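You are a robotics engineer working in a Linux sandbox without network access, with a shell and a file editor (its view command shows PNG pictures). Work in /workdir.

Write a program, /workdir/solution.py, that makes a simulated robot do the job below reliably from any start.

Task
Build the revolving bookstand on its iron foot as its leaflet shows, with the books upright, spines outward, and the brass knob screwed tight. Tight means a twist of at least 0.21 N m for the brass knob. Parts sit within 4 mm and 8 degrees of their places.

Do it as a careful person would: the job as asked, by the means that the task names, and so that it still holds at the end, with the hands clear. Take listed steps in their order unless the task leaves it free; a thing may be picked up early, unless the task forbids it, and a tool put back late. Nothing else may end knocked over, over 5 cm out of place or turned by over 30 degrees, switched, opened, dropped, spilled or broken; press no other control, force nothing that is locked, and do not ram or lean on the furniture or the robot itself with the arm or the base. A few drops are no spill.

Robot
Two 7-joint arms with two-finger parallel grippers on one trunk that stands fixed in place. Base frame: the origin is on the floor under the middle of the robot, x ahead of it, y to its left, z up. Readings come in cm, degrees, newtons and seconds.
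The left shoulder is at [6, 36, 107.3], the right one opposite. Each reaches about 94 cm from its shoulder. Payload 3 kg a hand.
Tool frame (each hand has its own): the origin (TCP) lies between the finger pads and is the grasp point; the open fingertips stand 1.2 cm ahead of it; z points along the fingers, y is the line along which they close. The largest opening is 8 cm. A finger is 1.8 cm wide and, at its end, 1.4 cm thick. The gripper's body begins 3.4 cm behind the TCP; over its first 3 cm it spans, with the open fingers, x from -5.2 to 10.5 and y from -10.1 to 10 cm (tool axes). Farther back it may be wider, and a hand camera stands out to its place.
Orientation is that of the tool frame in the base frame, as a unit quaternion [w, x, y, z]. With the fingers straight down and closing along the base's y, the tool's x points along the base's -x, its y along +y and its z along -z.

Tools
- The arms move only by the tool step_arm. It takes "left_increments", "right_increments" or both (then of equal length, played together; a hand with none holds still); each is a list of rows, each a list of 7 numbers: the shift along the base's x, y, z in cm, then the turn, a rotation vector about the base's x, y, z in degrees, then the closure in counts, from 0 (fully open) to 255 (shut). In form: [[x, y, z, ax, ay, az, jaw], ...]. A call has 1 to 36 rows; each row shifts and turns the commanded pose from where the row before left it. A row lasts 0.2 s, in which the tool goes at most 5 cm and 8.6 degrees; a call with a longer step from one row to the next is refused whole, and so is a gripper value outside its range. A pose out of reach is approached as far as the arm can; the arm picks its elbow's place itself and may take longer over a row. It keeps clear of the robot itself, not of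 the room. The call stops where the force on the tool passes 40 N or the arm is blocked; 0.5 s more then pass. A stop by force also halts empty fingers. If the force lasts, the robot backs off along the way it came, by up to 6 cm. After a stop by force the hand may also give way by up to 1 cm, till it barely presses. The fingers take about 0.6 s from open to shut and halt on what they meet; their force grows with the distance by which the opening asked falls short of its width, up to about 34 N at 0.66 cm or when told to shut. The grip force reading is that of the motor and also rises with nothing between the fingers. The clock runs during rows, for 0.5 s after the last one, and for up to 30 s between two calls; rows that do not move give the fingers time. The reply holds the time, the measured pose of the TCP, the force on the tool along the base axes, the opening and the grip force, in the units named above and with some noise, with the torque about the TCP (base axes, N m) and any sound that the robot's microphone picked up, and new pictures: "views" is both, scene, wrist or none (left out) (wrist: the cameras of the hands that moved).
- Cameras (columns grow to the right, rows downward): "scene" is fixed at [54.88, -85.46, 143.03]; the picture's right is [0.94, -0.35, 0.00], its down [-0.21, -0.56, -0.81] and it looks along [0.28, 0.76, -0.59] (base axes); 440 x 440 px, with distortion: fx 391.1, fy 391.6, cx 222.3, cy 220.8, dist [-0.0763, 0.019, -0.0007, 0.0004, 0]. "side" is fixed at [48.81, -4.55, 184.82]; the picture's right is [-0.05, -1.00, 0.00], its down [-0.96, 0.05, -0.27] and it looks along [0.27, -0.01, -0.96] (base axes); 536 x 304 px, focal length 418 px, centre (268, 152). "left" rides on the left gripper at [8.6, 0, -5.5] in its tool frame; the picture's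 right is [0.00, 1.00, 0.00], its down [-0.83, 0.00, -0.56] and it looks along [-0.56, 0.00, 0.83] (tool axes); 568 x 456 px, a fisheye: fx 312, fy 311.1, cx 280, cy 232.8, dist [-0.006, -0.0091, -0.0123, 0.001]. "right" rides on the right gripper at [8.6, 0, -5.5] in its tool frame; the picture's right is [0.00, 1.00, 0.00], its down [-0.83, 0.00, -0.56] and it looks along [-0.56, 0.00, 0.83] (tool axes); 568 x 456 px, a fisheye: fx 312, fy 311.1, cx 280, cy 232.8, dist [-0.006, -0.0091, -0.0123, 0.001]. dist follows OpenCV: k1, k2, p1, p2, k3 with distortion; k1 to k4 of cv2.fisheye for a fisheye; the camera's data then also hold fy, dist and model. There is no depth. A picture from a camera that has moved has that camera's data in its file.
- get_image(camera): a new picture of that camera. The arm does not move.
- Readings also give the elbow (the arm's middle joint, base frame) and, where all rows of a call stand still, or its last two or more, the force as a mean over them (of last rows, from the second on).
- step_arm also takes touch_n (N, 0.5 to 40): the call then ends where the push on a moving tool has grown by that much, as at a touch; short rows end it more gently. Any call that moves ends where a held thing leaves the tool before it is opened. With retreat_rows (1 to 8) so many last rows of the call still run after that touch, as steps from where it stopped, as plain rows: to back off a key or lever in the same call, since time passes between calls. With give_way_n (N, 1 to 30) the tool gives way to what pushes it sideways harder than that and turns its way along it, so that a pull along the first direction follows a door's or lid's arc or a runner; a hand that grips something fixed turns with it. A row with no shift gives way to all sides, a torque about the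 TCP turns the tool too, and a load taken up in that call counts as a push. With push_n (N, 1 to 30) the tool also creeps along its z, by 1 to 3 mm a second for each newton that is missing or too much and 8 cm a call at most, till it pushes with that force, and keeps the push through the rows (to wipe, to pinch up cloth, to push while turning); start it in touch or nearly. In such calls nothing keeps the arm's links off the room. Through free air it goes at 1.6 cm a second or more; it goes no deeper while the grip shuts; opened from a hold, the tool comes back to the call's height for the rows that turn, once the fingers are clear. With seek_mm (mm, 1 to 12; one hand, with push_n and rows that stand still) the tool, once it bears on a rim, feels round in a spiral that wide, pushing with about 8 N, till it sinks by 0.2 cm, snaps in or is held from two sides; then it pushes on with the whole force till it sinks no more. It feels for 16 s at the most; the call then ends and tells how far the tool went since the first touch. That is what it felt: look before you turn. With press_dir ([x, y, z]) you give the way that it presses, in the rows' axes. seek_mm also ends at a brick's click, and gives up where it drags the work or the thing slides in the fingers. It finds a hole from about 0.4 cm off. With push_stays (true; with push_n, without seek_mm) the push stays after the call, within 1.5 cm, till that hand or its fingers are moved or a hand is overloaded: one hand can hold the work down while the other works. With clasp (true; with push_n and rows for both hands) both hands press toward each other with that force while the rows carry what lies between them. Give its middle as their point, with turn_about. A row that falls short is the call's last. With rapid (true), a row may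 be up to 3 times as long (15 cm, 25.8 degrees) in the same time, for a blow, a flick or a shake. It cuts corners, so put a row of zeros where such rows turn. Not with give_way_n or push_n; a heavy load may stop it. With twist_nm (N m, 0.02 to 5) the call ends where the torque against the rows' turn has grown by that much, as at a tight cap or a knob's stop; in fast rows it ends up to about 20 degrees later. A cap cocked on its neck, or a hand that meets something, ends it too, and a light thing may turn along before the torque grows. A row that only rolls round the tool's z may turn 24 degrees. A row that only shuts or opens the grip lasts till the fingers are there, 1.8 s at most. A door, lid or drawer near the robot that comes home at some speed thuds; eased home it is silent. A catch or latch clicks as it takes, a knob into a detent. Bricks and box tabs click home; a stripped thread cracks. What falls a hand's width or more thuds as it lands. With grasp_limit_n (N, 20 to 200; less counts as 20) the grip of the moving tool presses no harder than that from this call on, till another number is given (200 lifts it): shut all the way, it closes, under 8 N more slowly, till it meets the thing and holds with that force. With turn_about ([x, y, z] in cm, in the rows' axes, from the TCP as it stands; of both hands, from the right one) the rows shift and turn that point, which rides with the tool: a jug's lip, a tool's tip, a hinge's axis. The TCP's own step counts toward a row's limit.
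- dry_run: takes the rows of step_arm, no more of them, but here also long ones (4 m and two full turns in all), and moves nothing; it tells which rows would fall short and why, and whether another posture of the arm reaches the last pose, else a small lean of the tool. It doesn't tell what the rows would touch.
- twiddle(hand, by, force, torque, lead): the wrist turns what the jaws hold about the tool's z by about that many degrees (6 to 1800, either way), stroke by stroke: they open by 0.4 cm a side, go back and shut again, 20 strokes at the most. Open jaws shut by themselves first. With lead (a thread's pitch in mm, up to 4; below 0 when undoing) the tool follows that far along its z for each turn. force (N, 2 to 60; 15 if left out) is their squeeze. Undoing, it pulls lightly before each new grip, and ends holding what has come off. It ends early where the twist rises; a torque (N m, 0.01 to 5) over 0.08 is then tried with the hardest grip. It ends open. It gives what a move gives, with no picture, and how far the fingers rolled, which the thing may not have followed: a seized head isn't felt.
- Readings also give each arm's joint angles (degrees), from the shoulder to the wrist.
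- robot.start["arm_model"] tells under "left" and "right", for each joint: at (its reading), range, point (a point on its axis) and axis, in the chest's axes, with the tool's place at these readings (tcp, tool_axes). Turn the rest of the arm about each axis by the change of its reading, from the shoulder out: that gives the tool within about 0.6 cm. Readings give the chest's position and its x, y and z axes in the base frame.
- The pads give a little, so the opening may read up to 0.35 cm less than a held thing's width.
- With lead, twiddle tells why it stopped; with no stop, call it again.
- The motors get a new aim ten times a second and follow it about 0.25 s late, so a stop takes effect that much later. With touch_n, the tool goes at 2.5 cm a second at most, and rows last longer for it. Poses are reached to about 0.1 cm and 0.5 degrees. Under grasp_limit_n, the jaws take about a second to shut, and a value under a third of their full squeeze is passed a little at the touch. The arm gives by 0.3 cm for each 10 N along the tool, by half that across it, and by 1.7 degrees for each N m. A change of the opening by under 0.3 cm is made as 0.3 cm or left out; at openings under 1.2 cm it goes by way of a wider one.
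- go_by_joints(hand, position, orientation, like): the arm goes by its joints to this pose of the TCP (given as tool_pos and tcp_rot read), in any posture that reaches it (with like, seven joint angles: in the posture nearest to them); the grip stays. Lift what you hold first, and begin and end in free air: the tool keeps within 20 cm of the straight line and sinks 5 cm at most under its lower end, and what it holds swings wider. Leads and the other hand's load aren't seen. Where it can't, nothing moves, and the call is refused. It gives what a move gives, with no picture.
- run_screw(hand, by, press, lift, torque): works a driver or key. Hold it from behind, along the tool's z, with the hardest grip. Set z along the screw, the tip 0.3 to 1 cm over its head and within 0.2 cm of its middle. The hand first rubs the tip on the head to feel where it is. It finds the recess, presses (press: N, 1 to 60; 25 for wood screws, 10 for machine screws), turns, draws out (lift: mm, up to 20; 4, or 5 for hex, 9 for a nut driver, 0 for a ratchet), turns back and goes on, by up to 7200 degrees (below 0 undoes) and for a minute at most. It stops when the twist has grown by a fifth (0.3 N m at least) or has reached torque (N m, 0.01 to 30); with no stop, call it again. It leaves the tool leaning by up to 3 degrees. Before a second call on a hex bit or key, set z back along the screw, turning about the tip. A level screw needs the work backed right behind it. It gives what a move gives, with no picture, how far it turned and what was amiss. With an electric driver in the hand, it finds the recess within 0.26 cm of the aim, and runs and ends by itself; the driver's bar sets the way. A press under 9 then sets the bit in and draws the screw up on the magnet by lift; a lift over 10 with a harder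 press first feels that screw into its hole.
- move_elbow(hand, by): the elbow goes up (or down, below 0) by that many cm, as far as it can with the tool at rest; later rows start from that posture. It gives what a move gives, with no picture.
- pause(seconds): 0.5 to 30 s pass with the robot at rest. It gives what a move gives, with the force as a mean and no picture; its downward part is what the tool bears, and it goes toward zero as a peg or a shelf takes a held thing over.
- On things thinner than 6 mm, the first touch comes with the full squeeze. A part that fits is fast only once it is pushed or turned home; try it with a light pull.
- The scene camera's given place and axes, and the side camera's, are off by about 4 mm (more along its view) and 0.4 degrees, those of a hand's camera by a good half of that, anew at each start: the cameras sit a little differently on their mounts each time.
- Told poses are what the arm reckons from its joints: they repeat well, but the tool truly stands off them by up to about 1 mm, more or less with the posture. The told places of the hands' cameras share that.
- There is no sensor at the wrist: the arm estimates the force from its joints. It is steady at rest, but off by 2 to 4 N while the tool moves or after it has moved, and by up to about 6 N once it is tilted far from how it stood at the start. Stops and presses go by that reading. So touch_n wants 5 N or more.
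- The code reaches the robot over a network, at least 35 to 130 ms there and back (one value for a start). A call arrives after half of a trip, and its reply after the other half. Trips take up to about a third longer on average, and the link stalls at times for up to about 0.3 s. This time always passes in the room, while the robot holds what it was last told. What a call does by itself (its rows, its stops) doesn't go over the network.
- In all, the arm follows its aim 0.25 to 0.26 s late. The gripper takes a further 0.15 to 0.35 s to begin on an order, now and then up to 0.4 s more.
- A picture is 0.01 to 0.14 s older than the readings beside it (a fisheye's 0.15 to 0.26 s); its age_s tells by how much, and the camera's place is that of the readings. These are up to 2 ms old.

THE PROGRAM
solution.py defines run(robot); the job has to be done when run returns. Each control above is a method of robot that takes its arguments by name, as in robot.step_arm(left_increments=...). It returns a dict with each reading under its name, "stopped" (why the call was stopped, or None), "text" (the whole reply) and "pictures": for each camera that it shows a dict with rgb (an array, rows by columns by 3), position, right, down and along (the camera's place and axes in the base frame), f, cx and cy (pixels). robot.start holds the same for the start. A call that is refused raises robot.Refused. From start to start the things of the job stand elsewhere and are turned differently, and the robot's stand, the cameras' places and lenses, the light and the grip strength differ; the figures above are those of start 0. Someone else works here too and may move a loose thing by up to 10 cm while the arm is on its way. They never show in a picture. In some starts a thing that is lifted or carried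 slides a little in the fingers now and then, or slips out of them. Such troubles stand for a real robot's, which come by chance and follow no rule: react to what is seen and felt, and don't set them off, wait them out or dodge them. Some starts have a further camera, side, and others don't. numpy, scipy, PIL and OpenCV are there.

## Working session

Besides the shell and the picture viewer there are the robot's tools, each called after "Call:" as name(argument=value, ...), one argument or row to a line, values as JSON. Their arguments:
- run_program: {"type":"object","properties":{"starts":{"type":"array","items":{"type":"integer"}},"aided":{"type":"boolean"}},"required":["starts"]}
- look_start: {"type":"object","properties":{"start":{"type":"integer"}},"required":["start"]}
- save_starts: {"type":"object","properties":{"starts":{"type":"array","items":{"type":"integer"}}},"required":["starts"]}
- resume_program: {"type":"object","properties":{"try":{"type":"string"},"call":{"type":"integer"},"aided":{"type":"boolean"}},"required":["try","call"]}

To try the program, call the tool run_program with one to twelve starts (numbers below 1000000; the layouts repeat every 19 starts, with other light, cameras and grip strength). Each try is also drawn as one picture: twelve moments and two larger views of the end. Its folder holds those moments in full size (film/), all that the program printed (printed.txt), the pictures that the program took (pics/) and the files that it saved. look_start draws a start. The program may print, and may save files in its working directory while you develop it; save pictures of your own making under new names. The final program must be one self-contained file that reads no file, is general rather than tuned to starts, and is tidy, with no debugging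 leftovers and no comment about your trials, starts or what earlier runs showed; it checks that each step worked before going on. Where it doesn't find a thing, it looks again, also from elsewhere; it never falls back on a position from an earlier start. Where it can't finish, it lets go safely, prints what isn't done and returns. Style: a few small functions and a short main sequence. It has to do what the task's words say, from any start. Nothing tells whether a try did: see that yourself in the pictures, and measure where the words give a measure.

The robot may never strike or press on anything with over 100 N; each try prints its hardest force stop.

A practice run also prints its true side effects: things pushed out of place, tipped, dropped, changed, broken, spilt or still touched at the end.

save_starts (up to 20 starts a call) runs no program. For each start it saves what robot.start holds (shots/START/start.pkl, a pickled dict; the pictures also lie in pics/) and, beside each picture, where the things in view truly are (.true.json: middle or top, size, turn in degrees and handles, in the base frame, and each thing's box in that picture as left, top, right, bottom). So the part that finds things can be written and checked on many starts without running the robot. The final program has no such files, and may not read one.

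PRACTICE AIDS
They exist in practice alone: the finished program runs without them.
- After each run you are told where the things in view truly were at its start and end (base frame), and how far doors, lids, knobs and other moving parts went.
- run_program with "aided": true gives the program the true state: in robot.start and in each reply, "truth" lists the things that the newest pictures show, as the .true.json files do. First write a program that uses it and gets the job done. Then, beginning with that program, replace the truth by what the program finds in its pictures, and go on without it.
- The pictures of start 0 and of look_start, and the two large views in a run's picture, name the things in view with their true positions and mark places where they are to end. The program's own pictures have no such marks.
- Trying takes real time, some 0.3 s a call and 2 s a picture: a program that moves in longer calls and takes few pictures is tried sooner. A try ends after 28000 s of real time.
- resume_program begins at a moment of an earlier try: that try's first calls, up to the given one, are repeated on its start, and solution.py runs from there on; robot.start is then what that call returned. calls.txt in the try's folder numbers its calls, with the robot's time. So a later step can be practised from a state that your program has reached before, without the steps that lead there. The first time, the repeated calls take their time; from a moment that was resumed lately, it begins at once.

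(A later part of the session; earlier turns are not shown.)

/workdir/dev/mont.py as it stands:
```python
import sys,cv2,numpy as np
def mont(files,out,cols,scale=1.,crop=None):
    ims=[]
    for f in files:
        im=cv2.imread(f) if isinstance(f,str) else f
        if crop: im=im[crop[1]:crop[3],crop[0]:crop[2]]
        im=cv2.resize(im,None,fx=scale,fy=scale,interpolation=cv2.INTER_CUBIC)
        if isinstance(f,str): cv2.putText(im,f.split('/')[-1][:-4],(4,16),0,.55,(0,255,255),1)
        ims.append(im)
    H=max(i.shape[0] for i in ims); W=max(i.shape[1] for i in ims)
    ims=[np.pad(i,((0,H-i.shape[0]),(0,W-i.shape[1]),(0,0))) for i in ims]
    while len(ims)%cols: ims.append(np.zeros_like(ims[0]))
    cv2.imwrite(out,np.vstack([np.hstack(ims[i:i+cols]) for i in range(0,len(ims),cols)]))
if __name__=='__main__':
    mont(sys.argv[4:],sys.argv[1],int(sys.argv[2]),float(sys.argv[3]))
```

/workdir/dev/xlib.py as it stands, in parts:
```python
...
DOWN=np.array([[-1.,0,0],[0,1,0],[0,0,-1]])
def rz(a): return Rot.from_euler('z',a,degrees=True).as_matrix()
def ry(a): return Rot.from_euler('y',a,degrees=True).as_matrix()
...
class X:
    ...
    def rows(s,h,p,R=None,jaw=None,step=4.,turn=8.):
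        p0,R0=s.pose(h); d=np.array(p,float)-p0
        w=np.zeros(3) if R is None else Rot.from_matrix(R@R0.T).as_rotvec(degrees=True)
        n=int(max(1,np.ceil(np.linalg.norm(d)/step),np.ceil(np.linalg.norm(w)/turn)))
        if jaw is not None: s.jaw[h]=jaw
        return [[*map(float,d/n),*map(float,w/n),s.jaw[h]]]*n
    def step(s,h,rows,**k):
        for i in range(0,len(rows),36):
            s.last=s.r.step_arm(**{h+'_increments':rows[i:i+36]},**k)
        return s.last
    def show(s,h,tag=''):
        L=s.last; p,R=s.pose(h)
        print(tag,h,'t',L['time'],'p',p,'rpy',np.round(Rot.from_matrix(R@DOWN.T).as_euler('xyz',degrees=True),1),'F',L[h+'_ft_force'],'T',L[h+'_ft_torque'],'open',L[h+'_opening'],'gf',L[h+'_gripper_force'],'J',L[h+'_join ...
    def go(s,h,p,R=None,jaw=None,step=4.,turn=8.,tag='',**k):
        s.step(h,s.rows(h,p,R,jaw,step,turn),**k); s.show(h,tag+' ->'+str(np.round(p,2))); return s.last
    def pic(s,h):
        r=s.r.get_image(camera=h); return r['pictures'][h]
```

View /workdir/v/a.png

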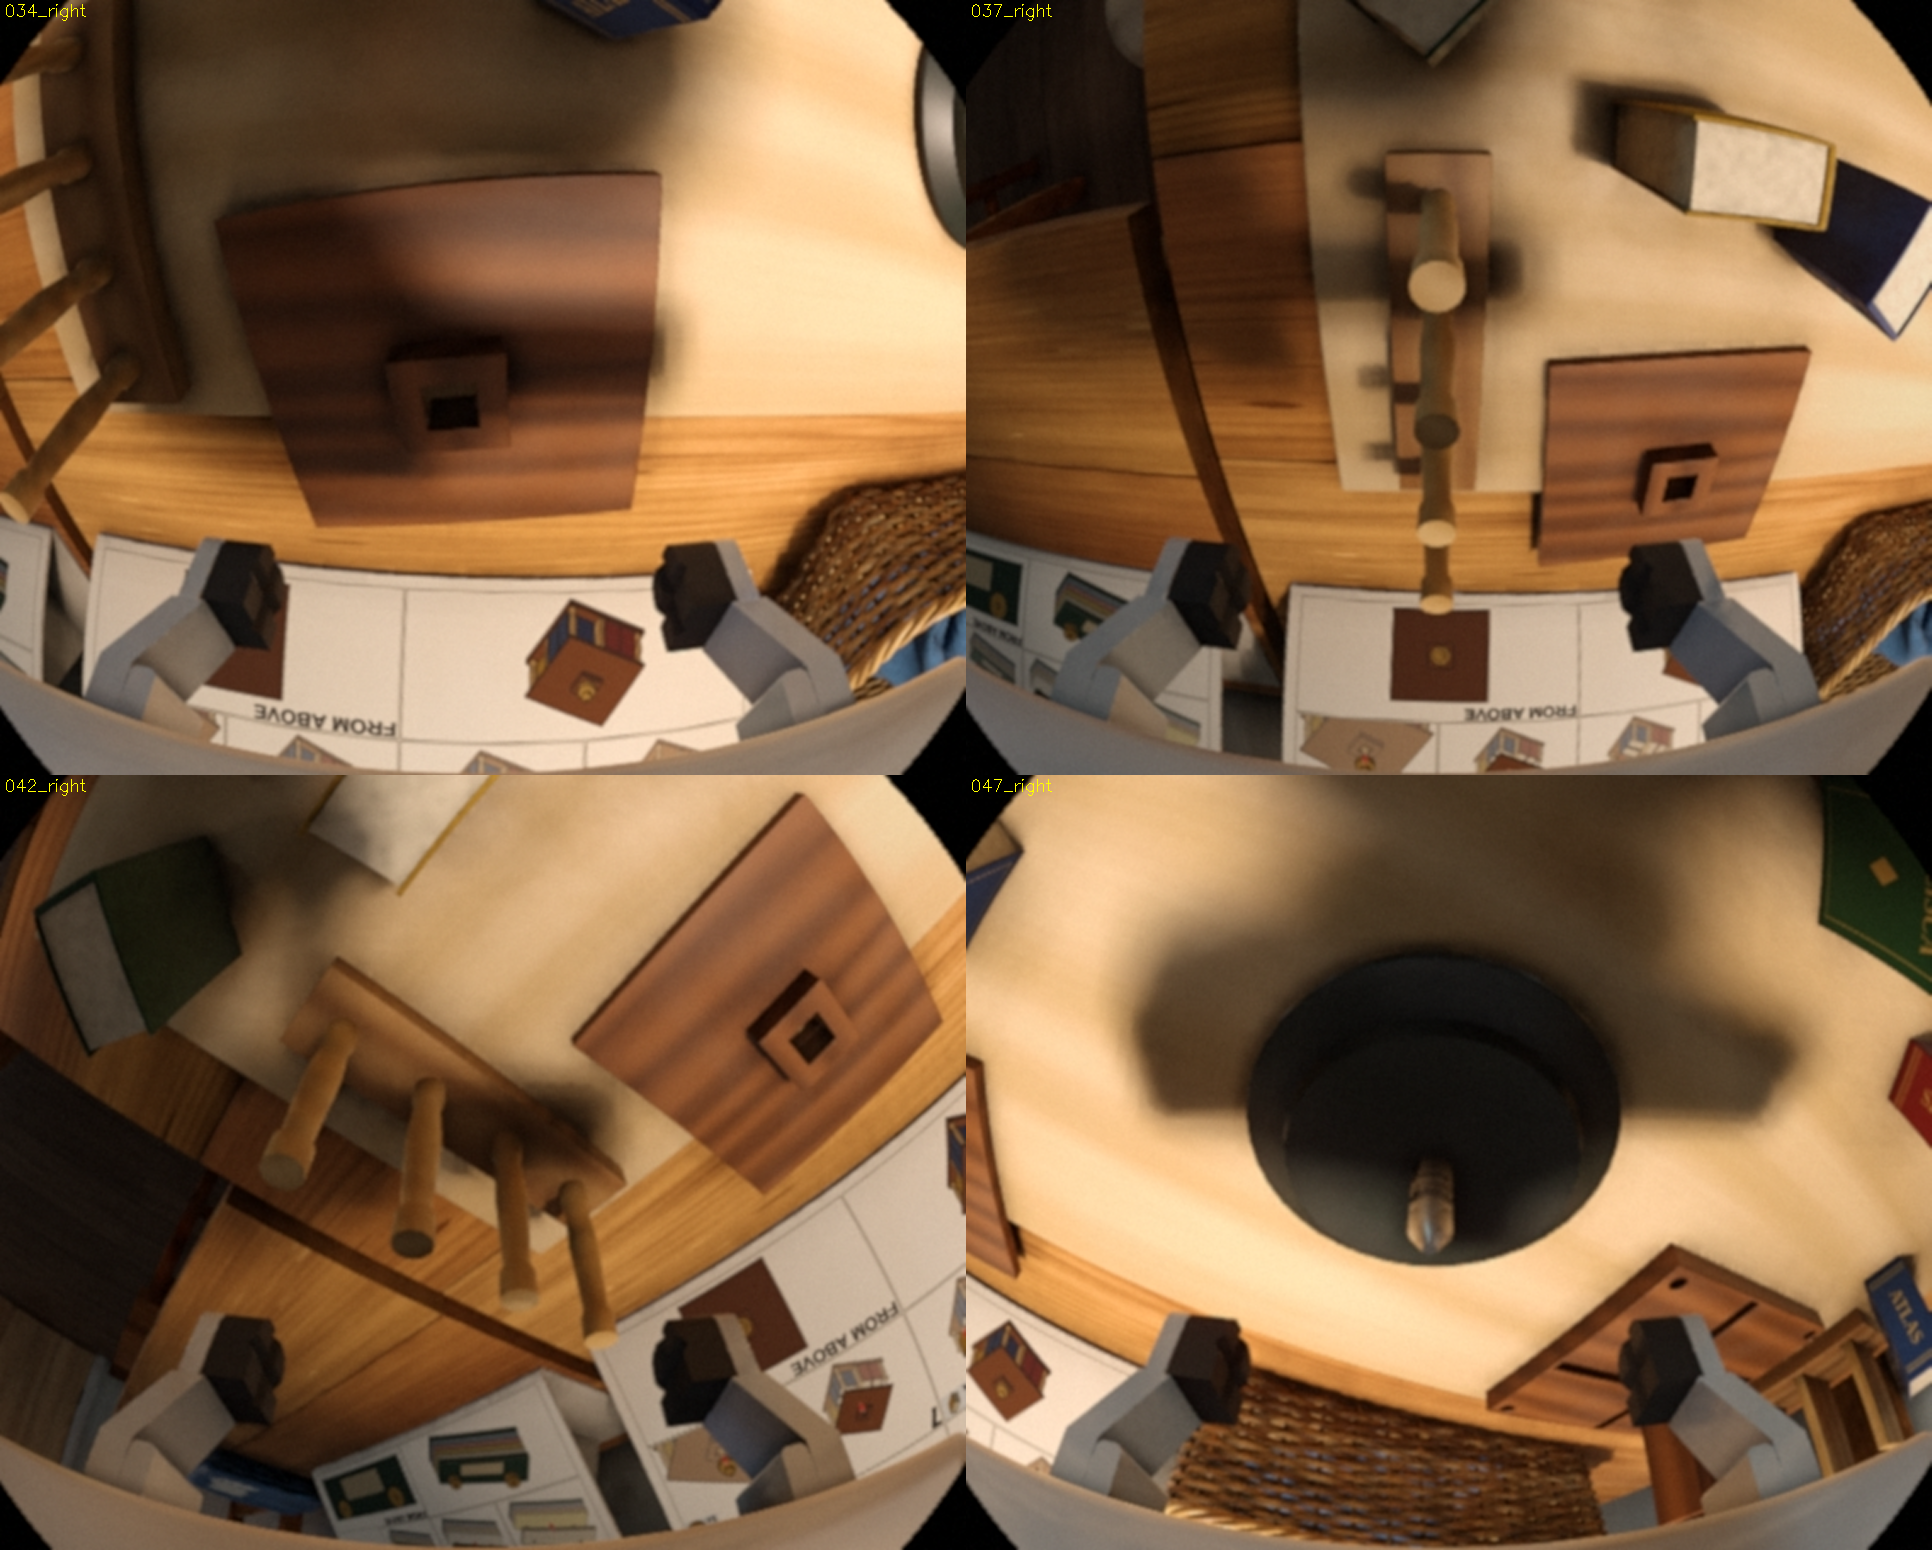

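View /workdir/v/b.png

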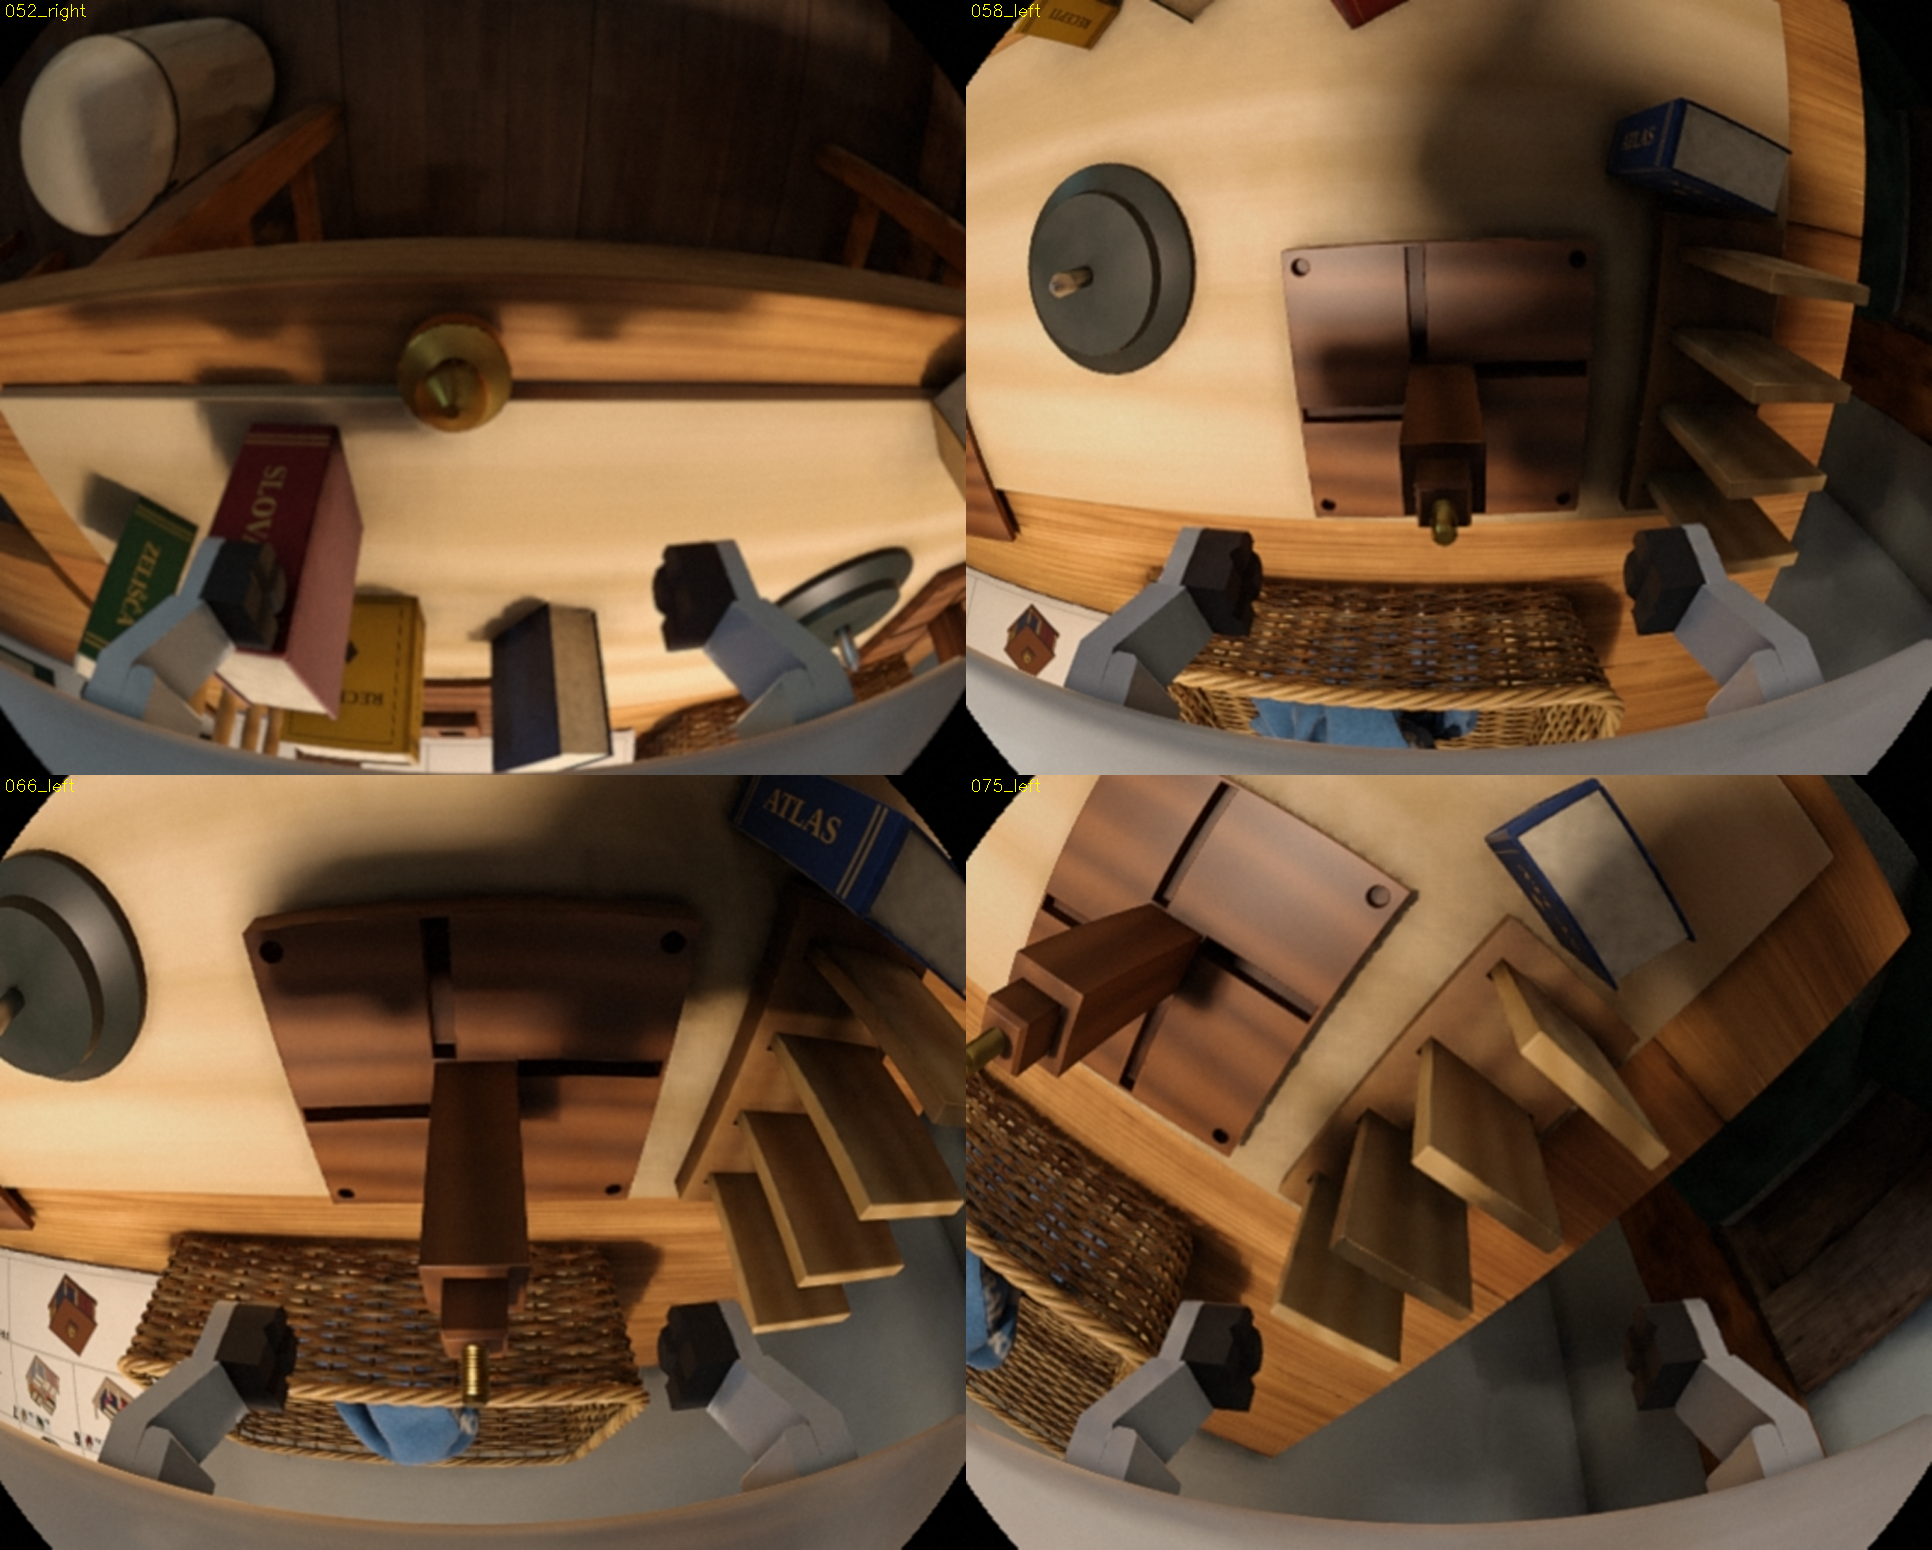

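```bash
cd /workdir
cat > dev/e3.py <<'E'
def run(robot):
    x=X(robot)
    h='left'
    x.go(h,[70,15,97],DOWN)
    for i in range(3):
        x.last=robot.pause(seconds=0.5); x.show(h,'pause')
    for d in [.02,.02,.02,.02,.02,-.02,-.02,-.02,-.02,-.02,-.02,-.02]:
        x.step(h,[[d,d,0,0,0,0,0],[0]*7]); x.show(h,'tiny')
    for d in [.1,.1,.1,-.1,-.1,-.1]:
        x.step(h,[[0,0,0,d,d,d,0],[0]*7]); x.show(h,'rot')
    for d in [3,-3,3,-3]:
        x.step(h,[[d,d,d,0,0,0,0]]+[[0]*7]*3); x.show(h,'big')
    print(x.last['text'])
    for j in [64,128,192,220,240,255,0]:
        x.step(h,[[0,0,0,0,0,0,j]]); x.show(h,'jaw%d'%j)
        if j in (128,220,255): x.pic(h)
    x.step(h,[[0,0,0,0,0,0,255]]); x.jaw[h]=255
    x.go(h,[68,3,97],DOWN);x.go(h,[68,3,78],DOWN)
    r=x.step(h,[[0,0,-.5,0,0,0,255]]*8,touch_n=6); x.show(h,'touch'); print(r['text'])
    x.step(h,[[0,0,0,0,0,0,255]]*3); x.show(h,'still')
    x.step(h,[[0,0,1,0,0,0,255]]+[[0,0,0,0,0,0,255]]*3); x.show(h,'up1')
    r=x.step(h,[[0,0,-.1,0,0,0,255]]*20,touch_n=6); x.show(h,'touch')
    x.step(h,[[0,0,0,0,0,0,255]]*3); x.show(h,'still')
    for i in range(4):
        x.step(h,[[0,0,-.1,0,0,0,255]]+[[0,0,0,0,0,0,255]]*3); x.show(h,'down .1')
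    x.step(h,[[0,0,1,0,0,0,255]]+[[0,0,0,0,0,0,255]]*3); x.show(h,'up1')
    x.go(h,[68,3,97],DOWN,jaw=0)
    def view(h,p,yaw,pitch=0):
        x.step(h,x.rows(h,p,rz(yaw)@ry(-pitch)@DOWN)+[[0]*7]*3); x.pic(h)
    for p,yaw,pi in [([76,15,94],0,0),([76,15,94],-45,0),([79,15,94],-90,0),([79,17,94],-135,0),([79,17,96],-180,0),([76,15,94],-60,0),([76,15,94],45,0),([78,15,94],80,0),([75,15,92],0,20),([72,15,100],0,-15),([76,26,93],0,0),([79,26,93],70,0),([76,29,93],-40,0),([70,0,92],-30,0)]:
        view(h,p,yaw,pi)
    x.go(h,[55,30,105],DOWN)
    h='right'
    for p,yaw,pi in [([70,-30,100],0,0),([82,-28,90],0,0),([82,-28,90],45,0),([82,-28,90],-45,0),([85,-28,86],0,25),([76,-42,92],0,0),([79,-40,92],-80,0),([79,-42,92],80,0),([72,-6,90],0,0),([72,-6,88],80,0),([72,-6,86],30,25),([58,-27,90],0,0),([56,-27,88],90,0),([56,-27,88],170,0),([56,-22,88],90,10),([56,-22,88],-90,10),([50,-22,90],0,0),([50,-25,79],20,45)]:
        view(h,p,yaw,pi)
E
cat dev/xlib.py dev/e3.py > solution.py
```

```text
(no output)
```

Call:
run_program(
  starts=[0],
)

```text
start 0: the program crashed; ended at 23 s after 23 calls; force stops 0; side effects: none; picture: runs/005_start0/film.png
truly, at the start (base frame, cm): iron foot middle [74.1, -4.2, 77.4], turned -142.0 degrees; turning shelf middle [81.0, 15.0, 81.6], turned -88.0 degrees; divider panel middle [73.5, 29.5, 79.8], turned -90.0 degrees; divider panel middle [77.8, 29.5, 79.8], turned -90.0 degrees; divider panel middle [82.1, 29.5, 79.8], turned -90.0 degrees; divider panel middle [86.4, 29.5, 79.8], turned -90.0 degrees; corner post middle [73.5, -42.0, 80.1], turned -90.0 degrees; corner post middle [77.8, -42.0, 80.1], turned -90.0 degrees; corner post middle [82.1, -42.0, 80.1], turned -90.0 degrees; corner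 post middle [86.4, -42.0, 80.1], turned -90.0 degrees; red miniature book middle [60.0, 12.1, 78.7], turned 31.0 degrees; red miniature book middle [60.6, -32.8, 78.7], turned -90.0 degrees; blue miniature book middle [72.4, -23.7, 78.7], turned 62.0 degrees; blue miniature book middle [69.0, 25.9, 78.7], turned -13.0 degrees; yellow miniature book middle [57.6, -6.2, 78.7], turned 137.0 degrees; yellow miniature book middle [70.3, -32.3, 78.7], turned -177.0 degrees
truly, at the end (base frame, cm): iron foot middle [74.1, -4.2, 77.4], turned -142.0 degrees; turning shelf middle [81.0, 15.0, 81.6], turned -88.0 degrees; divider panel middle [73.5, 29.5, 79.8], turned -90.0 degrees; divider panel middle [77.8, 29.5, 79.8], turned -90.0 degrees; divider panel middle [82.1, 29.5, 79.8], turned -90.0 degrees; divider panel middle [86.4, 29.5, 79.8], turned -90.0 degrees; corner post middle [73.5, -42.0, 80.1], turned -90.0 degrees; corner post middle [77.8, -42.0, 80.1], turned -90.0 degrees; corner post middle [82.1, -42.0, 80.1], turned -90.0 degrees; corner post middle [86.4, -42.0, 80.1], turned -90.0 degrees; red miniature book middle [60.0, 12.1, 78.7], turned 31.0 degrees; red miniature book middle [60.6, -32.8, 78.7], turned -90.0 degrees; blue miniature book middle [72.4, -23.7, 78.7], turned 62.0 degrees; blue miniature book middle [69.0, 25.9, 78.7], turned -13.0 degrees; yellow miniature book middle [57.6, -6.2, 78.7], turned 137.0 degrees; yellow miniature book middle [70.3, -32.3, 78.7], turned -177.0 degrees
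13.8 p [70.   14.99 96.97] rpy [ 0.1  0.  -0.2] F [-0.1, -0.5, 1.8] T [0.11, -0.06, -0.02] open 8.0 gf 0.0 J [15.5, 27.4, 3.1, 95.5, -1.8, 57.3, 19.1] stop None
tiny left t 14.9 p [70.   14.99 96.97] rpy [ 0.1  0.  -0.2] F [-0.1, -0.5, 1.7] T [0.12, -0.08, -0.02] open 8.0 gf 0.1 J [15.5, 27.4, 3.1, 95.5, -1.8, 57.3, 19.1] stop None
tiny left t 15.9 p [70.   14.98 96.97] rpy [ 0.1  0.  -0.2] F [-0.1, -0.5, 1.7] T [0.12, -0.07, -0.02] open 8.0 gf 0.1 J [15.5, 27.4, 3.1, 95.5, -1.8, 57.3, 19.1] stop None
tiny left t 17.0 p [70.   14.98 96.97] rpy [ 0.1  0.  -0.2] F [-0.1, -0.5, 1.7] T [0.13, -0.06, -0.01] open 8.0 gf 0.1 J [15.5, 27.4, 3.1, 95.5, -1.8, 57.3, 19.1] stop None
rot left t 18.0 p [69.97 14.9  96.98] rpy [ 0.1 -0.   0.3] F [0.9, 1.1, 0.5] T [-0.09, 0.11, 0.05] open 8.0 gf 0.1 J [15.7, 27.4, 3.0, 95.5, -1.8, 57.3, 19.7] stop None
rot left t 19.0 p [69.98 14.9  96.98] rpy [ 0.1 -0.   0.3] F [0.9, 1.1, 0.5] T [-0.1, 0.14, 0.03] open 8.0 gf 0.1 J [15.7, 27.4, 3.1, 95.5, -1.8, 57.3, 19.7] stop None
rot left t 20.0 p [69.98 14.9  96.97] rpy [0.3 0.6 0.3] F [0.6, 0.3, -0.2] T [-0.04, 0.03, 0.03] open 8.0 gf 0.1 J [15.7, 27.7, 3.0, 94.9, -1.8, 58.1, 19.7] stop None
rot left t 21.0 p [69.98 14.9  96.97] rpy [0.3 0.6 0.3] F [0.5, 0.3, -0.2] T [-0.05, 0.03, 0.03] open 8.0 gf 0.0 J [15.7, 27.7, 3.0, 94.9, -1.8, 58.0, 19.7] stop None
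rot left t 22.0 p [69.97 14.9  96.98] rpy [ 0.1 -0.   0.3] F [-0.6, 0.0, 0.5] T [-0.02, -0.05, 0.12] open 8.0 gf 0.1 J [15.7, 27.4, 3.1, 95.5, -1.8, 57.3, 19.7] stop None
rot left t 23.0 p [69.97 14.9  96.97] rpy [ 0.1 -0.   0.3] F [-0.5, -0.1, 0.5] T [-0.05, -0.07, 0.13] open 8.0 gf 0.1 J [15.7, 27.4, 3.1, 95.5, -1.8, 57.3, 19.7] stop None
Traceback (most recent call last):
  File "solution.py", line 43, in run
    x.step(h,[[d,d,d,0,0,0,0]]+[[0]*7]*3); x.show(h,'big')
    ~~~~~~^^^^^^^^^^^^^^^^^^^^^^^^^^^^^^^
  File "solution.py", line 23, in step
    s.last=s.r.step_arm(**{h+'_increments':rows[i:i+36]},**k)
           ~~~~~~~~~~~~^^^^^^^^^^^^^^^^^^^^^^^^^^^^^^^^^^^^^^
Refused: row 1 steps farther than a row can; nothing moved
```

```bash
cd /workdir; cat runs/005_start0/printed.txt | sed 's/ J \[.*\] stop/ stop/; s/ T \[[^]]*\]//' | grep -v '^right_\|^chest\|_elbow\|joint ang'; ls runs/005_start0/pics/*.png | xargs -n1 basename | tr '\n' ' '
```

```text
 ->[70 15 97] left t 1.4 p [70.02 15.01 96.99] rpy [ 0.1  0.2 -0.2] F [0.7, 1.8, 0.6] open 8.0 gf 0.0 stop None
pause left t 2.5 p [70.01 14.99 96.97] rpy [ 0.1  0.  -0.2] F [0.4, 0.3, 0.0] open 8.0 gf 0.1 stop None
pause left t 3.6 p [70.01 14.99 96.97] rpy [ 0.1  0.  -0.2] F [0.4, 0.3, -0.1] open 8.0 gf 0.1 stop None
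pause left t 4.7 p [70.01 14.99 96.97] rpy [ 0.1  0.  -0.2] F [0.4, 0.4, -0.1] open 8.0 gf 0.2 stop None
tiny left t 5.7 p [70.01 14.99 96.97] rpy [ 0.1  0.  -0.2] F [0.4, 0.4, 0.0] open 8.0 gf 0.0 stop None
tiny left t 6.7 p [70.01 14.99 96.97] rpy [ 0.1  0.  -0.2] F [0.4, 0.4, -0.1] open 8.0 gf 0.0 stop None
tiny left t 7.7 p [70.04 15.1  96.99] rpy [ 0.1  0.  -0.2] F [0.4, 0.2, -0.2] open 8.0 gf 0.1 stop None
tiny left t 8.7 p [70.04 15.1  96.99] rpy [ 0.1  0.  -0.2] F [0.4, 0.2, -0.1] open 8.0 gf 0.1 stop None
tiny left t 9.8 p [70.13 15.04 97.  ] rpy [ 0.1  0.  -0.2] F [-0.5, -0.1, 0.9] open 8.0 gf 0.1 stop None
tiny left t 10.8 p [70.14 15.04 97.  ] rpy [ 0.1  0.  -0.2] F [-0.4, -0.1, 1.0] open 8.0 gf 0.0 stop None
tiny left t 11.8 p [70.14 15.04 97.  ] rpy [ 0.1  0.  -0.2] F [-0.5, -0.1, 0.9] open 8.0 gf 0.0 stop None
tiny left t 12.8 p [69.99 14.98 96.98] rpy [ 0.1  0.  -0.2] F [-0.2, -0.4, 1.8] open 8.0 gf 0.0 stop None
tiny left t 13.8 p [70.   14.99 96.97] rpy [ 0.1  0.  -0.2] F [-0.1, -0.5, 1.8] open 8.0 gf 0.0 stop None
tiny left t 14.9 p [70.   14.99 96.97] rpy [ 0.1  0.  -0.2] F [-0.1, -0.5, 1.7] open 8.0 gf 0.1 stop None
tiny left t 15.9 p [70.   14.98 96.97] rpy [ 0.1  0.  -0.2] F [-0.1, -0.5, 1.7] open 8.0 gf 0.1 stop None
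tiny left t 17.0 p [70.   14.98 96.97] rpy [ 0.1  0.  -0.2] F [-0.1, -0.5, 1.7] open 8.0 gf 0.1 stop None
rot left t 18.0 p [69.97 14.9  96.98] rpy [ 0.1 -0.   0.3] F [0.9, 1.1, 0.5] open 8.0 gf 0.1 stop None
rot left t 19.0 p [69.98 14.9  96.98] rpy [ 0.1 -0.   0.3] F [0.9, 1.1, 0.5] open 8.0 gf 0.1 stop None
rot left t 20.0 p [69.98 14.9  96.97] rpy [0.3 0.6 0.3] F [0.6, 0.3, -0.2] open 8.0 gf 0.1 stop None
rot left t 21.0 p [69.98 14.9  96.97] rpy [0.3 0.6 0.3] F [0.5, 0.3, -0.2] open 8.0 gf 0.0 stop None
rot left t 22.0 p [69.97 14.9  96.98] rpy [ 0.1 -0.   0.3] F [-0.6, 0.0, 0.5] open 8.0 gf 0.1 stop None
rot left t 23.0 p [69.97 14.9  96.97] rpy [ 0.1 -0.   0.3] F [-0.5, -0.1, 0.5] open 8.0 gf 0.1 stop None
Traceback (most recent call last):
  File "solution.py", line 43, in run
    x.step(h,[[d,d,d,0,0,0,0]]+[[0]*7]*3); x.show(h,'big')
    ~~~~~~^^^^^^^^^^^^^^^^^^^^^^^^^^^^^^^
  File "solution.py", line 23, in step
    s.last=s.r.step_arm(**{h+'_increments':rows[i:i+36]},**k)
           ~~~~~~~~~~~~^^^^^^^^^^^^^^^^^^^^^^^^^^^^^^^^^^^^^^
Refused: row 1 steps farther than a row can; nothing moved
000_left.png 000_right.png 000_scene.png 000_side.png 
```

```bash
cd /workdir; python3 - <<'E'
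s=open('dev/e3.py').read()
a=s.index("    for i in range(3):"); b=s.index("    for d in [3,-3,3,-3]")
s=s[:a]+s[b:]
s=s.replace("[3,-3,3,-3]","[2,-2,2,-2,.5,-.5,.5,-.5]").replace("    print(x.last['text'])\n","")
open('dev/e3.py','w').write(s)
E
cat dev/xlib.py dev/e3.py > solution.py
```

```text
(no output)
```

Call:
run_program(
  starts=[0],
)

```text
start 0: the program ran to its end; ended at 144 s after 98 calls; force stops 0; side effects: none; picture: runs/006_start0/film.png
truly, at the start (base frame, cm): iron foot middle [74.1, -4.2, 77.4], turned -142.0 degrees; turning shelf middle [81.0, 15.0, 81.6], turned -88.0 degrees; divider panel middle [73.5, 29.5, 79.8], turned -90.0 degrees; divider panel middle [77.8, 29.5, 79.8], turned -90.0 degrees; divider panel middle [82.1, 29.5, 79.8], turned -90.0 degrees; divider panel middle [86.4, 29.5, 79.8], turned -90.0 degrees; corner post middle [73.5, -42.0, 80.1], turned -90.0 degrees; corner post middle [77.8, -42.0, 80.1], turned -90.0 degrees; corner post middle [82.1, -42.0, 80.1], turned -90.0 degrees; corner post middle [86.4, -42.0, 80.1], turned -90.0 degrees; red miniature book middle [60.0, 12.1, 78.7], turned 31.0 degrees; red miniature book middle [60.6, -32.8, 78.7], turned -90.0 degrees; blue miniature book middle [72.4, -23.7, 78.7], turned 62.0 degrees; blue miniature book middle [69.0, 25.9, 78.7], turned -13.0 degrees; yellow miniature book middle [57.6, -6.2, 78.7], turned 137.0 degrees; yellow miniature book middle [70.3, -32.3, 78.7], turned -177.0 degrees
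truly, at the end (base frame, cm): iron foot middle [74.1, -4.2, 77.4], turned -142.0 degrees; turning shelf middle [81.0, 15.0, 81.6], turned -88.0 degrees; divider panel middle [73.5, 29.5, 79.8], turned -90.0 degrees; divider panel middle [77.8, 29.5, 79.8], turned -90.0 degrees; divider panel middle [82.1, 29.5, 79.8], turned -90.0 degrees; divider panel middle [86.4, 29.5, 79.8], turned -90.0 degrees; corner post middle [73.5, -42.0, 80.1], turned -90.0 degrees; corner post middle [77.8, -42.0, 80.1], turned -90.0 degrees; corner post middle [82.1, -42.0, 80.1], turned -90.0 degrees; corner post middle [86.4, -42.0, 80.1], turned -90.0 degrees; red miniature book middle [60.0, 12.1, 78.7], turned 31.0 degrees; red miniature book middle [60.6, -32.8, 78.7], turned -90.0 degrees; blue miniature book middle [72.4, -23.7, 78.7], turned 62.0 degrees; blue miniature book middle [69.0, 25.9, 78.7], turned -13.0 degrees; yellow miniature book middle [57.6, -6.2, 78.7], turned 137.0 degrees; yellow miniature book middle [70.3, -32.3, 78.7], turned -177.0 degrees
int angles: [0.9, -27.3, -1.3, 142.0, -0.6, 65.3, 0.0]
right_elbow: [-1.22, -36.31, 139.21]
left joints allow a turn about the tool's z of: [260.0, -110.0]
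chest position: [-0.01, 0.0, 107.3]
chest axes: [[1.0, 0.0, 0.0], [0.0, 1.0, 0.0], [0.0, 0.0, 1.0]]
stopped in row 3 (left hand): the force on the tool changed by as much as was asked; the commanded pose now lies on the row's line, as far along as the tool got
still left t 29.2 p [67.92  2.97 77.57] rpy [ 0.   0.  -0.1] F [-0.3, -0.5, 2.8] T [0.05, 0.15, 0.11] open 0.0 gf 26.5 J [24.6, 50.2, 4.1, 87.8, -4.7, 42.2, 30.6] stop None
up1 left t 30.6 p [67.91  2.96 78.57] rpy [ 0.   0.  -0.1] F [0.6, 1.0, -1.7] T [-0.22, -0.01, -0.11] open 0.0 gf 25.9 J [24.6, 49.0, 4.2, 88.3, -4.7, 42.9, 30.6] stop None
touch left t 33.7 p [67.91  2.98 77.55] rpy [-0.   0.1 -0.1] F [1.1, -0.5, 2.3] T [0.1, 0.24, 0.1] open 0.0 gf 26.7 J [24.6, 50.2, 4.1, 87.8, -4.7, 42.3, 30.6] stop stopped in row 12 (left hand): the force on the tool changed by as much as was asked; the commanded pose now lies on the row's line, as far along as the tool got
still left t 34.9 p [67.91  2.97 77.55] rpy [-0.   0.1 -0.1] F [-0.3, -0.8, 1.6] T [0.13, 0.05, 0.12] open 0.0 gf 26.3 J [24.6, 50.2, 4.1, 87.8, -4.7, 42.2, 30.6] stop None
down .1 left t 36.3 p [67.9   2.97 77.52] rpy [-0.   0.2 -0.1] F [-0.9, -1.1, 3.5] T [0.16, 0.16, 0.12] open 0.0 gf 26.6 J [24.6, 50.3, 4.2, 87.6, -4.6, 42.5, 30.5] stop None
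down .1 left t 37.7 p [67.91  3.   77.51] rpy [-0.2  0.3  0.2] F [-2.9, -0.1, 5.8] T [0.03, 0.22, -0.06] open 0.0 gf 26.3 J [24.4, 50.4, 4.3, 87.6, -4.3, 42.5, 30.5] stop None
down .1 left t 39.1 p [67.91  3.   77.51] rpy [-0.2  0.3  0.2] F [-2.9, 0.0, 5.8] T [0.0, 0.21, -0.07] open 0.0 gf 26.3 J [24.4, 50.4, 4.3, 87.6, -4.3, 42.5, 30.5] stop None
down .1 left t 40.5 p [67.97  2.96 77.5 ] rpy [-0.3  0.6 -0. ] F [-3.0, 2.6, 7.8] T [-0.24, 0.39, -0.12] open 0.0 gf 26.3 J [24.3, 50.6, 4.4, 87.2, -4.3, 42.9, 30.3] stop None
up1 left t 41.9 p [67.93  2.98 78.17] rpy [-0.2 -0.1  0.2] F [-0.6, -1.3, -1.2] T [0.13, 0.08, 0.04] open 0.0 gf 25.8 J [24.6, 49.4, 4.1, 88.3, -4.5, 42.3, 30.9] stop None
 ->[68  3 97] left t 43.5 p [68.06  3.   96.94] rpy [-0.   0.2 -0.1] F [-0.5, -1.4, -0.1] T [0.15, 0.05, 0.19] open 8.0 gf 0.1 J [23.8, 32.9, 5.2, 86.7, -3.1, 60.7, 29.7] stop None
 ->[ 55  30 105] left t 88.0 p [ 55.09  29.95 105.06] rpy [-0.1  0.1 -0.2] F [0.4, 0.6, 1.0] T [-0.15, 0.07, 0.02] open 8.0 gf 0.1 J [5.8, -7.7, 1.2, 130.6, 0.3, 57.1, 6.6] stop None
```

```bash
cd /workdir; cat runs/006_start0/printed.txt | sed 's/ J \[.*\] stop/ stop/; s/ T \[[^]]*\]//' | grep -v '^right_\|^chest\|_elbow\|joint ang'; ls runs/006_start0/pics/*.png | xargs -n1 basename | tr '\n' ' '
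```

```text
 ->[70 15 97] left t 1.4 p [70.   14.99 97.04] rpy [ 0.1  0.2 -0.2] F [1.2, 1.7, 1.1] open 8.0 gf 0.0 stop None
big left t 2.8 p [71.98 16.96 99.  ] rpy [ 0.1  0.  -0.2] F [-1.1, -1.3, -0.8] open 8.0 gf 0.0 stop None
big left t 4.2 p [69.99 14.99 96.98] rpy [ 0.1  0.  -0.2] F [0.2, 1.0, 0.2] open 8.0 gf 0.0 stop None
big left t 5.7 p [72.01 17.   98.97] rpy [0. 0. 0.] F [0.2, -1.1, 1.4] open 8.0 gf 0.1 stop None
big left t 7.0 p [69.99 14.96 96.97] rpy [ 0.   0.  -0.1] F [0.3, 0.0, 1.4] open 8.0 gf 0.0 stop None
big left t 8.4 p [70.46 15.48 97.49] rpy [ 0.   0.  -0.1] F [-0.9, -0.1, 0.7] open 8.0 gf 0.0 stop None
big left t 9.9 p [70.01 15.01 97.02] rpy [ 0.   0.  -0.1] F [1.1, 0.6, -0.3] open 8.0 gf 0.0 stop None
big left t 11.3 p [70.53 15.48 97.48] rpy [ 0.   0.  -0.1] F [-1.7, -0.7, -1.6] open 8.0 gf 0.0 stop None
big left t 12.7 p [70.   14.98 97.03] rpy [ 0.   0.  -0.1] F [0.0, -0.8, 2.4] open 8.0 gf 0.0 stop None
jaw64 left t 13.9 p [70.01 14.98 97.02] rpy [ 0.   0.  -0.1] F [0.0, -0.9, 2.3] open 6.0 gf 0.0 stop None
jaw128 left t 15.1 p [70.01 14.98 97.02] rpy [ 0.   0.  -0.1] F [0.0, -0.9, 2.3] open 4.0 gf 0.1 stop None
jaw192 left t 16.5 p [70.01 14.98 97.02] rpy [ 0.   0.  -0.1] F [0.1, -0.9, 2.3] open 2.0 gf 0.0 stop None
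jaw220 left t 17.7 p [70.01 14.98 97.02] rpy [ 0.   0.  -0.1] F [0.1, -0.9, 2.3] open 1.1 gf 0.0 stop None
jaw240 left t 19.1 p [70.01 14.98 97.02] rpy [ 0.   0.  -0.1] F [0.0, -0.9, 2.3] open 0.41 gf 0.0 stop None
jaw255 left t 20.4 p [70.01 14.98 97.02] rpy [ 0.   0.  -0.1] F [0.1, -0.9, 2.3] open 0.0 gf 26.4 stop None
jaw0 left t 22.2 p [70.01 14.98 97.02] rpy [ 0.   0.  -0.1] F [0.1, -0.9, 2.4] open 7.95 gf 0.0 stop None
 ->[68  3 97] left t 25.2 p [68.06  2.99 97.02] rpy [0.2 0.  0. ] F [-0.4, 0.9, 0.3] open 0.0 gf 26.6 stop None
 ->[68  3 78] left t 26.8 p [67.92  2.95 78.05] rpy [ 0.  -0.1 -0.1] F [-1.3, -0.3, 1.0] open 0.0 gf 26.5 stop None
touch left t 28.0 p [67.91  2.99 77.55] rpy [-0.   0.1 -0.1] F [1.1, 0.4, 1.2] open 0.0 gf 26.6 stop stopped in row 3 (left hand): the force on the tool changed by as much as was asked; the commanded pose now lies on the row's line, as far along as the tool got
time: 28.0
left_tool_pos: [67.91, 2.99, 77.55]
left_tcp_rot: [-0.001, 0.001, 1.0, 0.0]
left_ft_force: [1.1, 0.4, 1.2]
left_ft_torque: [-0.02, 0.18, 0.12]
left_opening: 0.0
left_gripper_force: 26.6
left joints allow a turn about the tool's z of: [260.0, -110.0]
stopped in row 3 (left hand): the force on the tool changed by as much as was asked; the commanded pose now lies on the row's line, as far along as the tool got
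still left t 29.2 p [67.92  2.97 77.57] rpy [ 0.   0.  -0.1] F [-0.3, -0.5, 2.8] open 0.0 gf 26.5 stop None
up1 left t 30.6 p [67.91  2.96 78.57] rpy [ 0.   0.  -0.1] F [0.6, 1.0, -1.7] open 0.0 gf 25.9 stop None
touch left t 33.7 p [67.91  2.98 77.55] rpy [-0.   0.1 -0.1] F [1.1, -0.5, 2.3] open 0.0 gf 26.7 stop stopped in row 12 (left hand): the force on the tool changed by as much as was asked; the commanded pose now lies on the row's line, as far along as the tool got
still left t 34.9 p [67.91  2.97 77.55] rpy [-0.   0.1 -0.1] F [-0.3, -0.8, 1.6] open 0.0 gf 26.3 stop None
down .1 left t 36.3 p [67.9   2.97 77.52] rpy [-0.   0.2 -0.1] F [-0.9, -1.1, 3.5] open 0.0 gf 26.6 stop None
down .1 left t 37.7 p [67.91  3.   77.51] rpy [-0.2  0.3  0.2] F [-2.9, -0.1, 5.8] open 0.0 gf 26.3 stop None
down .1 left t 39.1 p [67.91  3.   77.51] rpy [-0.2  0.3  0.2] F [-2.9, 0.0, 5.8] open 0.0 gf 26.3 stop None
down .1 left t 40.5 p [67.97  2.96 77.5 ] rpy [-0.3  0.6 -0. ] F [-3.0, 2.6, 7.8] open 0.0 gf 26.3 stop None
up1 left t 41.9 p [67.93  2.98 78.17] rpy [-0.2 -0.1  0.2] F [-0.6, -1.3, -1.2] open 0.0 gf 25.8 stop None
 ->[68  3 97] left t 43.5 p [68.06  3.   96.94] rpy [-0.   0.2 -0.1] F [-0.5, -1.4, -0.1] open 8.0 gf 0.1 stop None
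 ->[ 55  30 105] left t 88.0 p [ 55.09  29.95 105.06] rpy [-0.1  0.1 -0.2] F [0.4, 0.6, 1.0] open 8.0 gf 0.1 stop None
000_left.png 000_right.png 000_scene.png 000_side.png 014_left.png 018_left.png 021_left.png 043_left.png 045_left.png 048_left.png 050_left.png 053_left.png 055_left.png 058_left.png 060_left.png 063_left.png 065_left.png 067_left.png 070_left.png 072_left.png 075_left.png 079_right.png 081_right.png 083_right.png 086_right.png 088_right.png 090_right.png 093_right.png 095_right.png 098_right.png 100_right.png 102_right.png 105_right.png 107_right.png 110_right.png 112_right.png 115_right.png 117_right.png 119_right.png 
```

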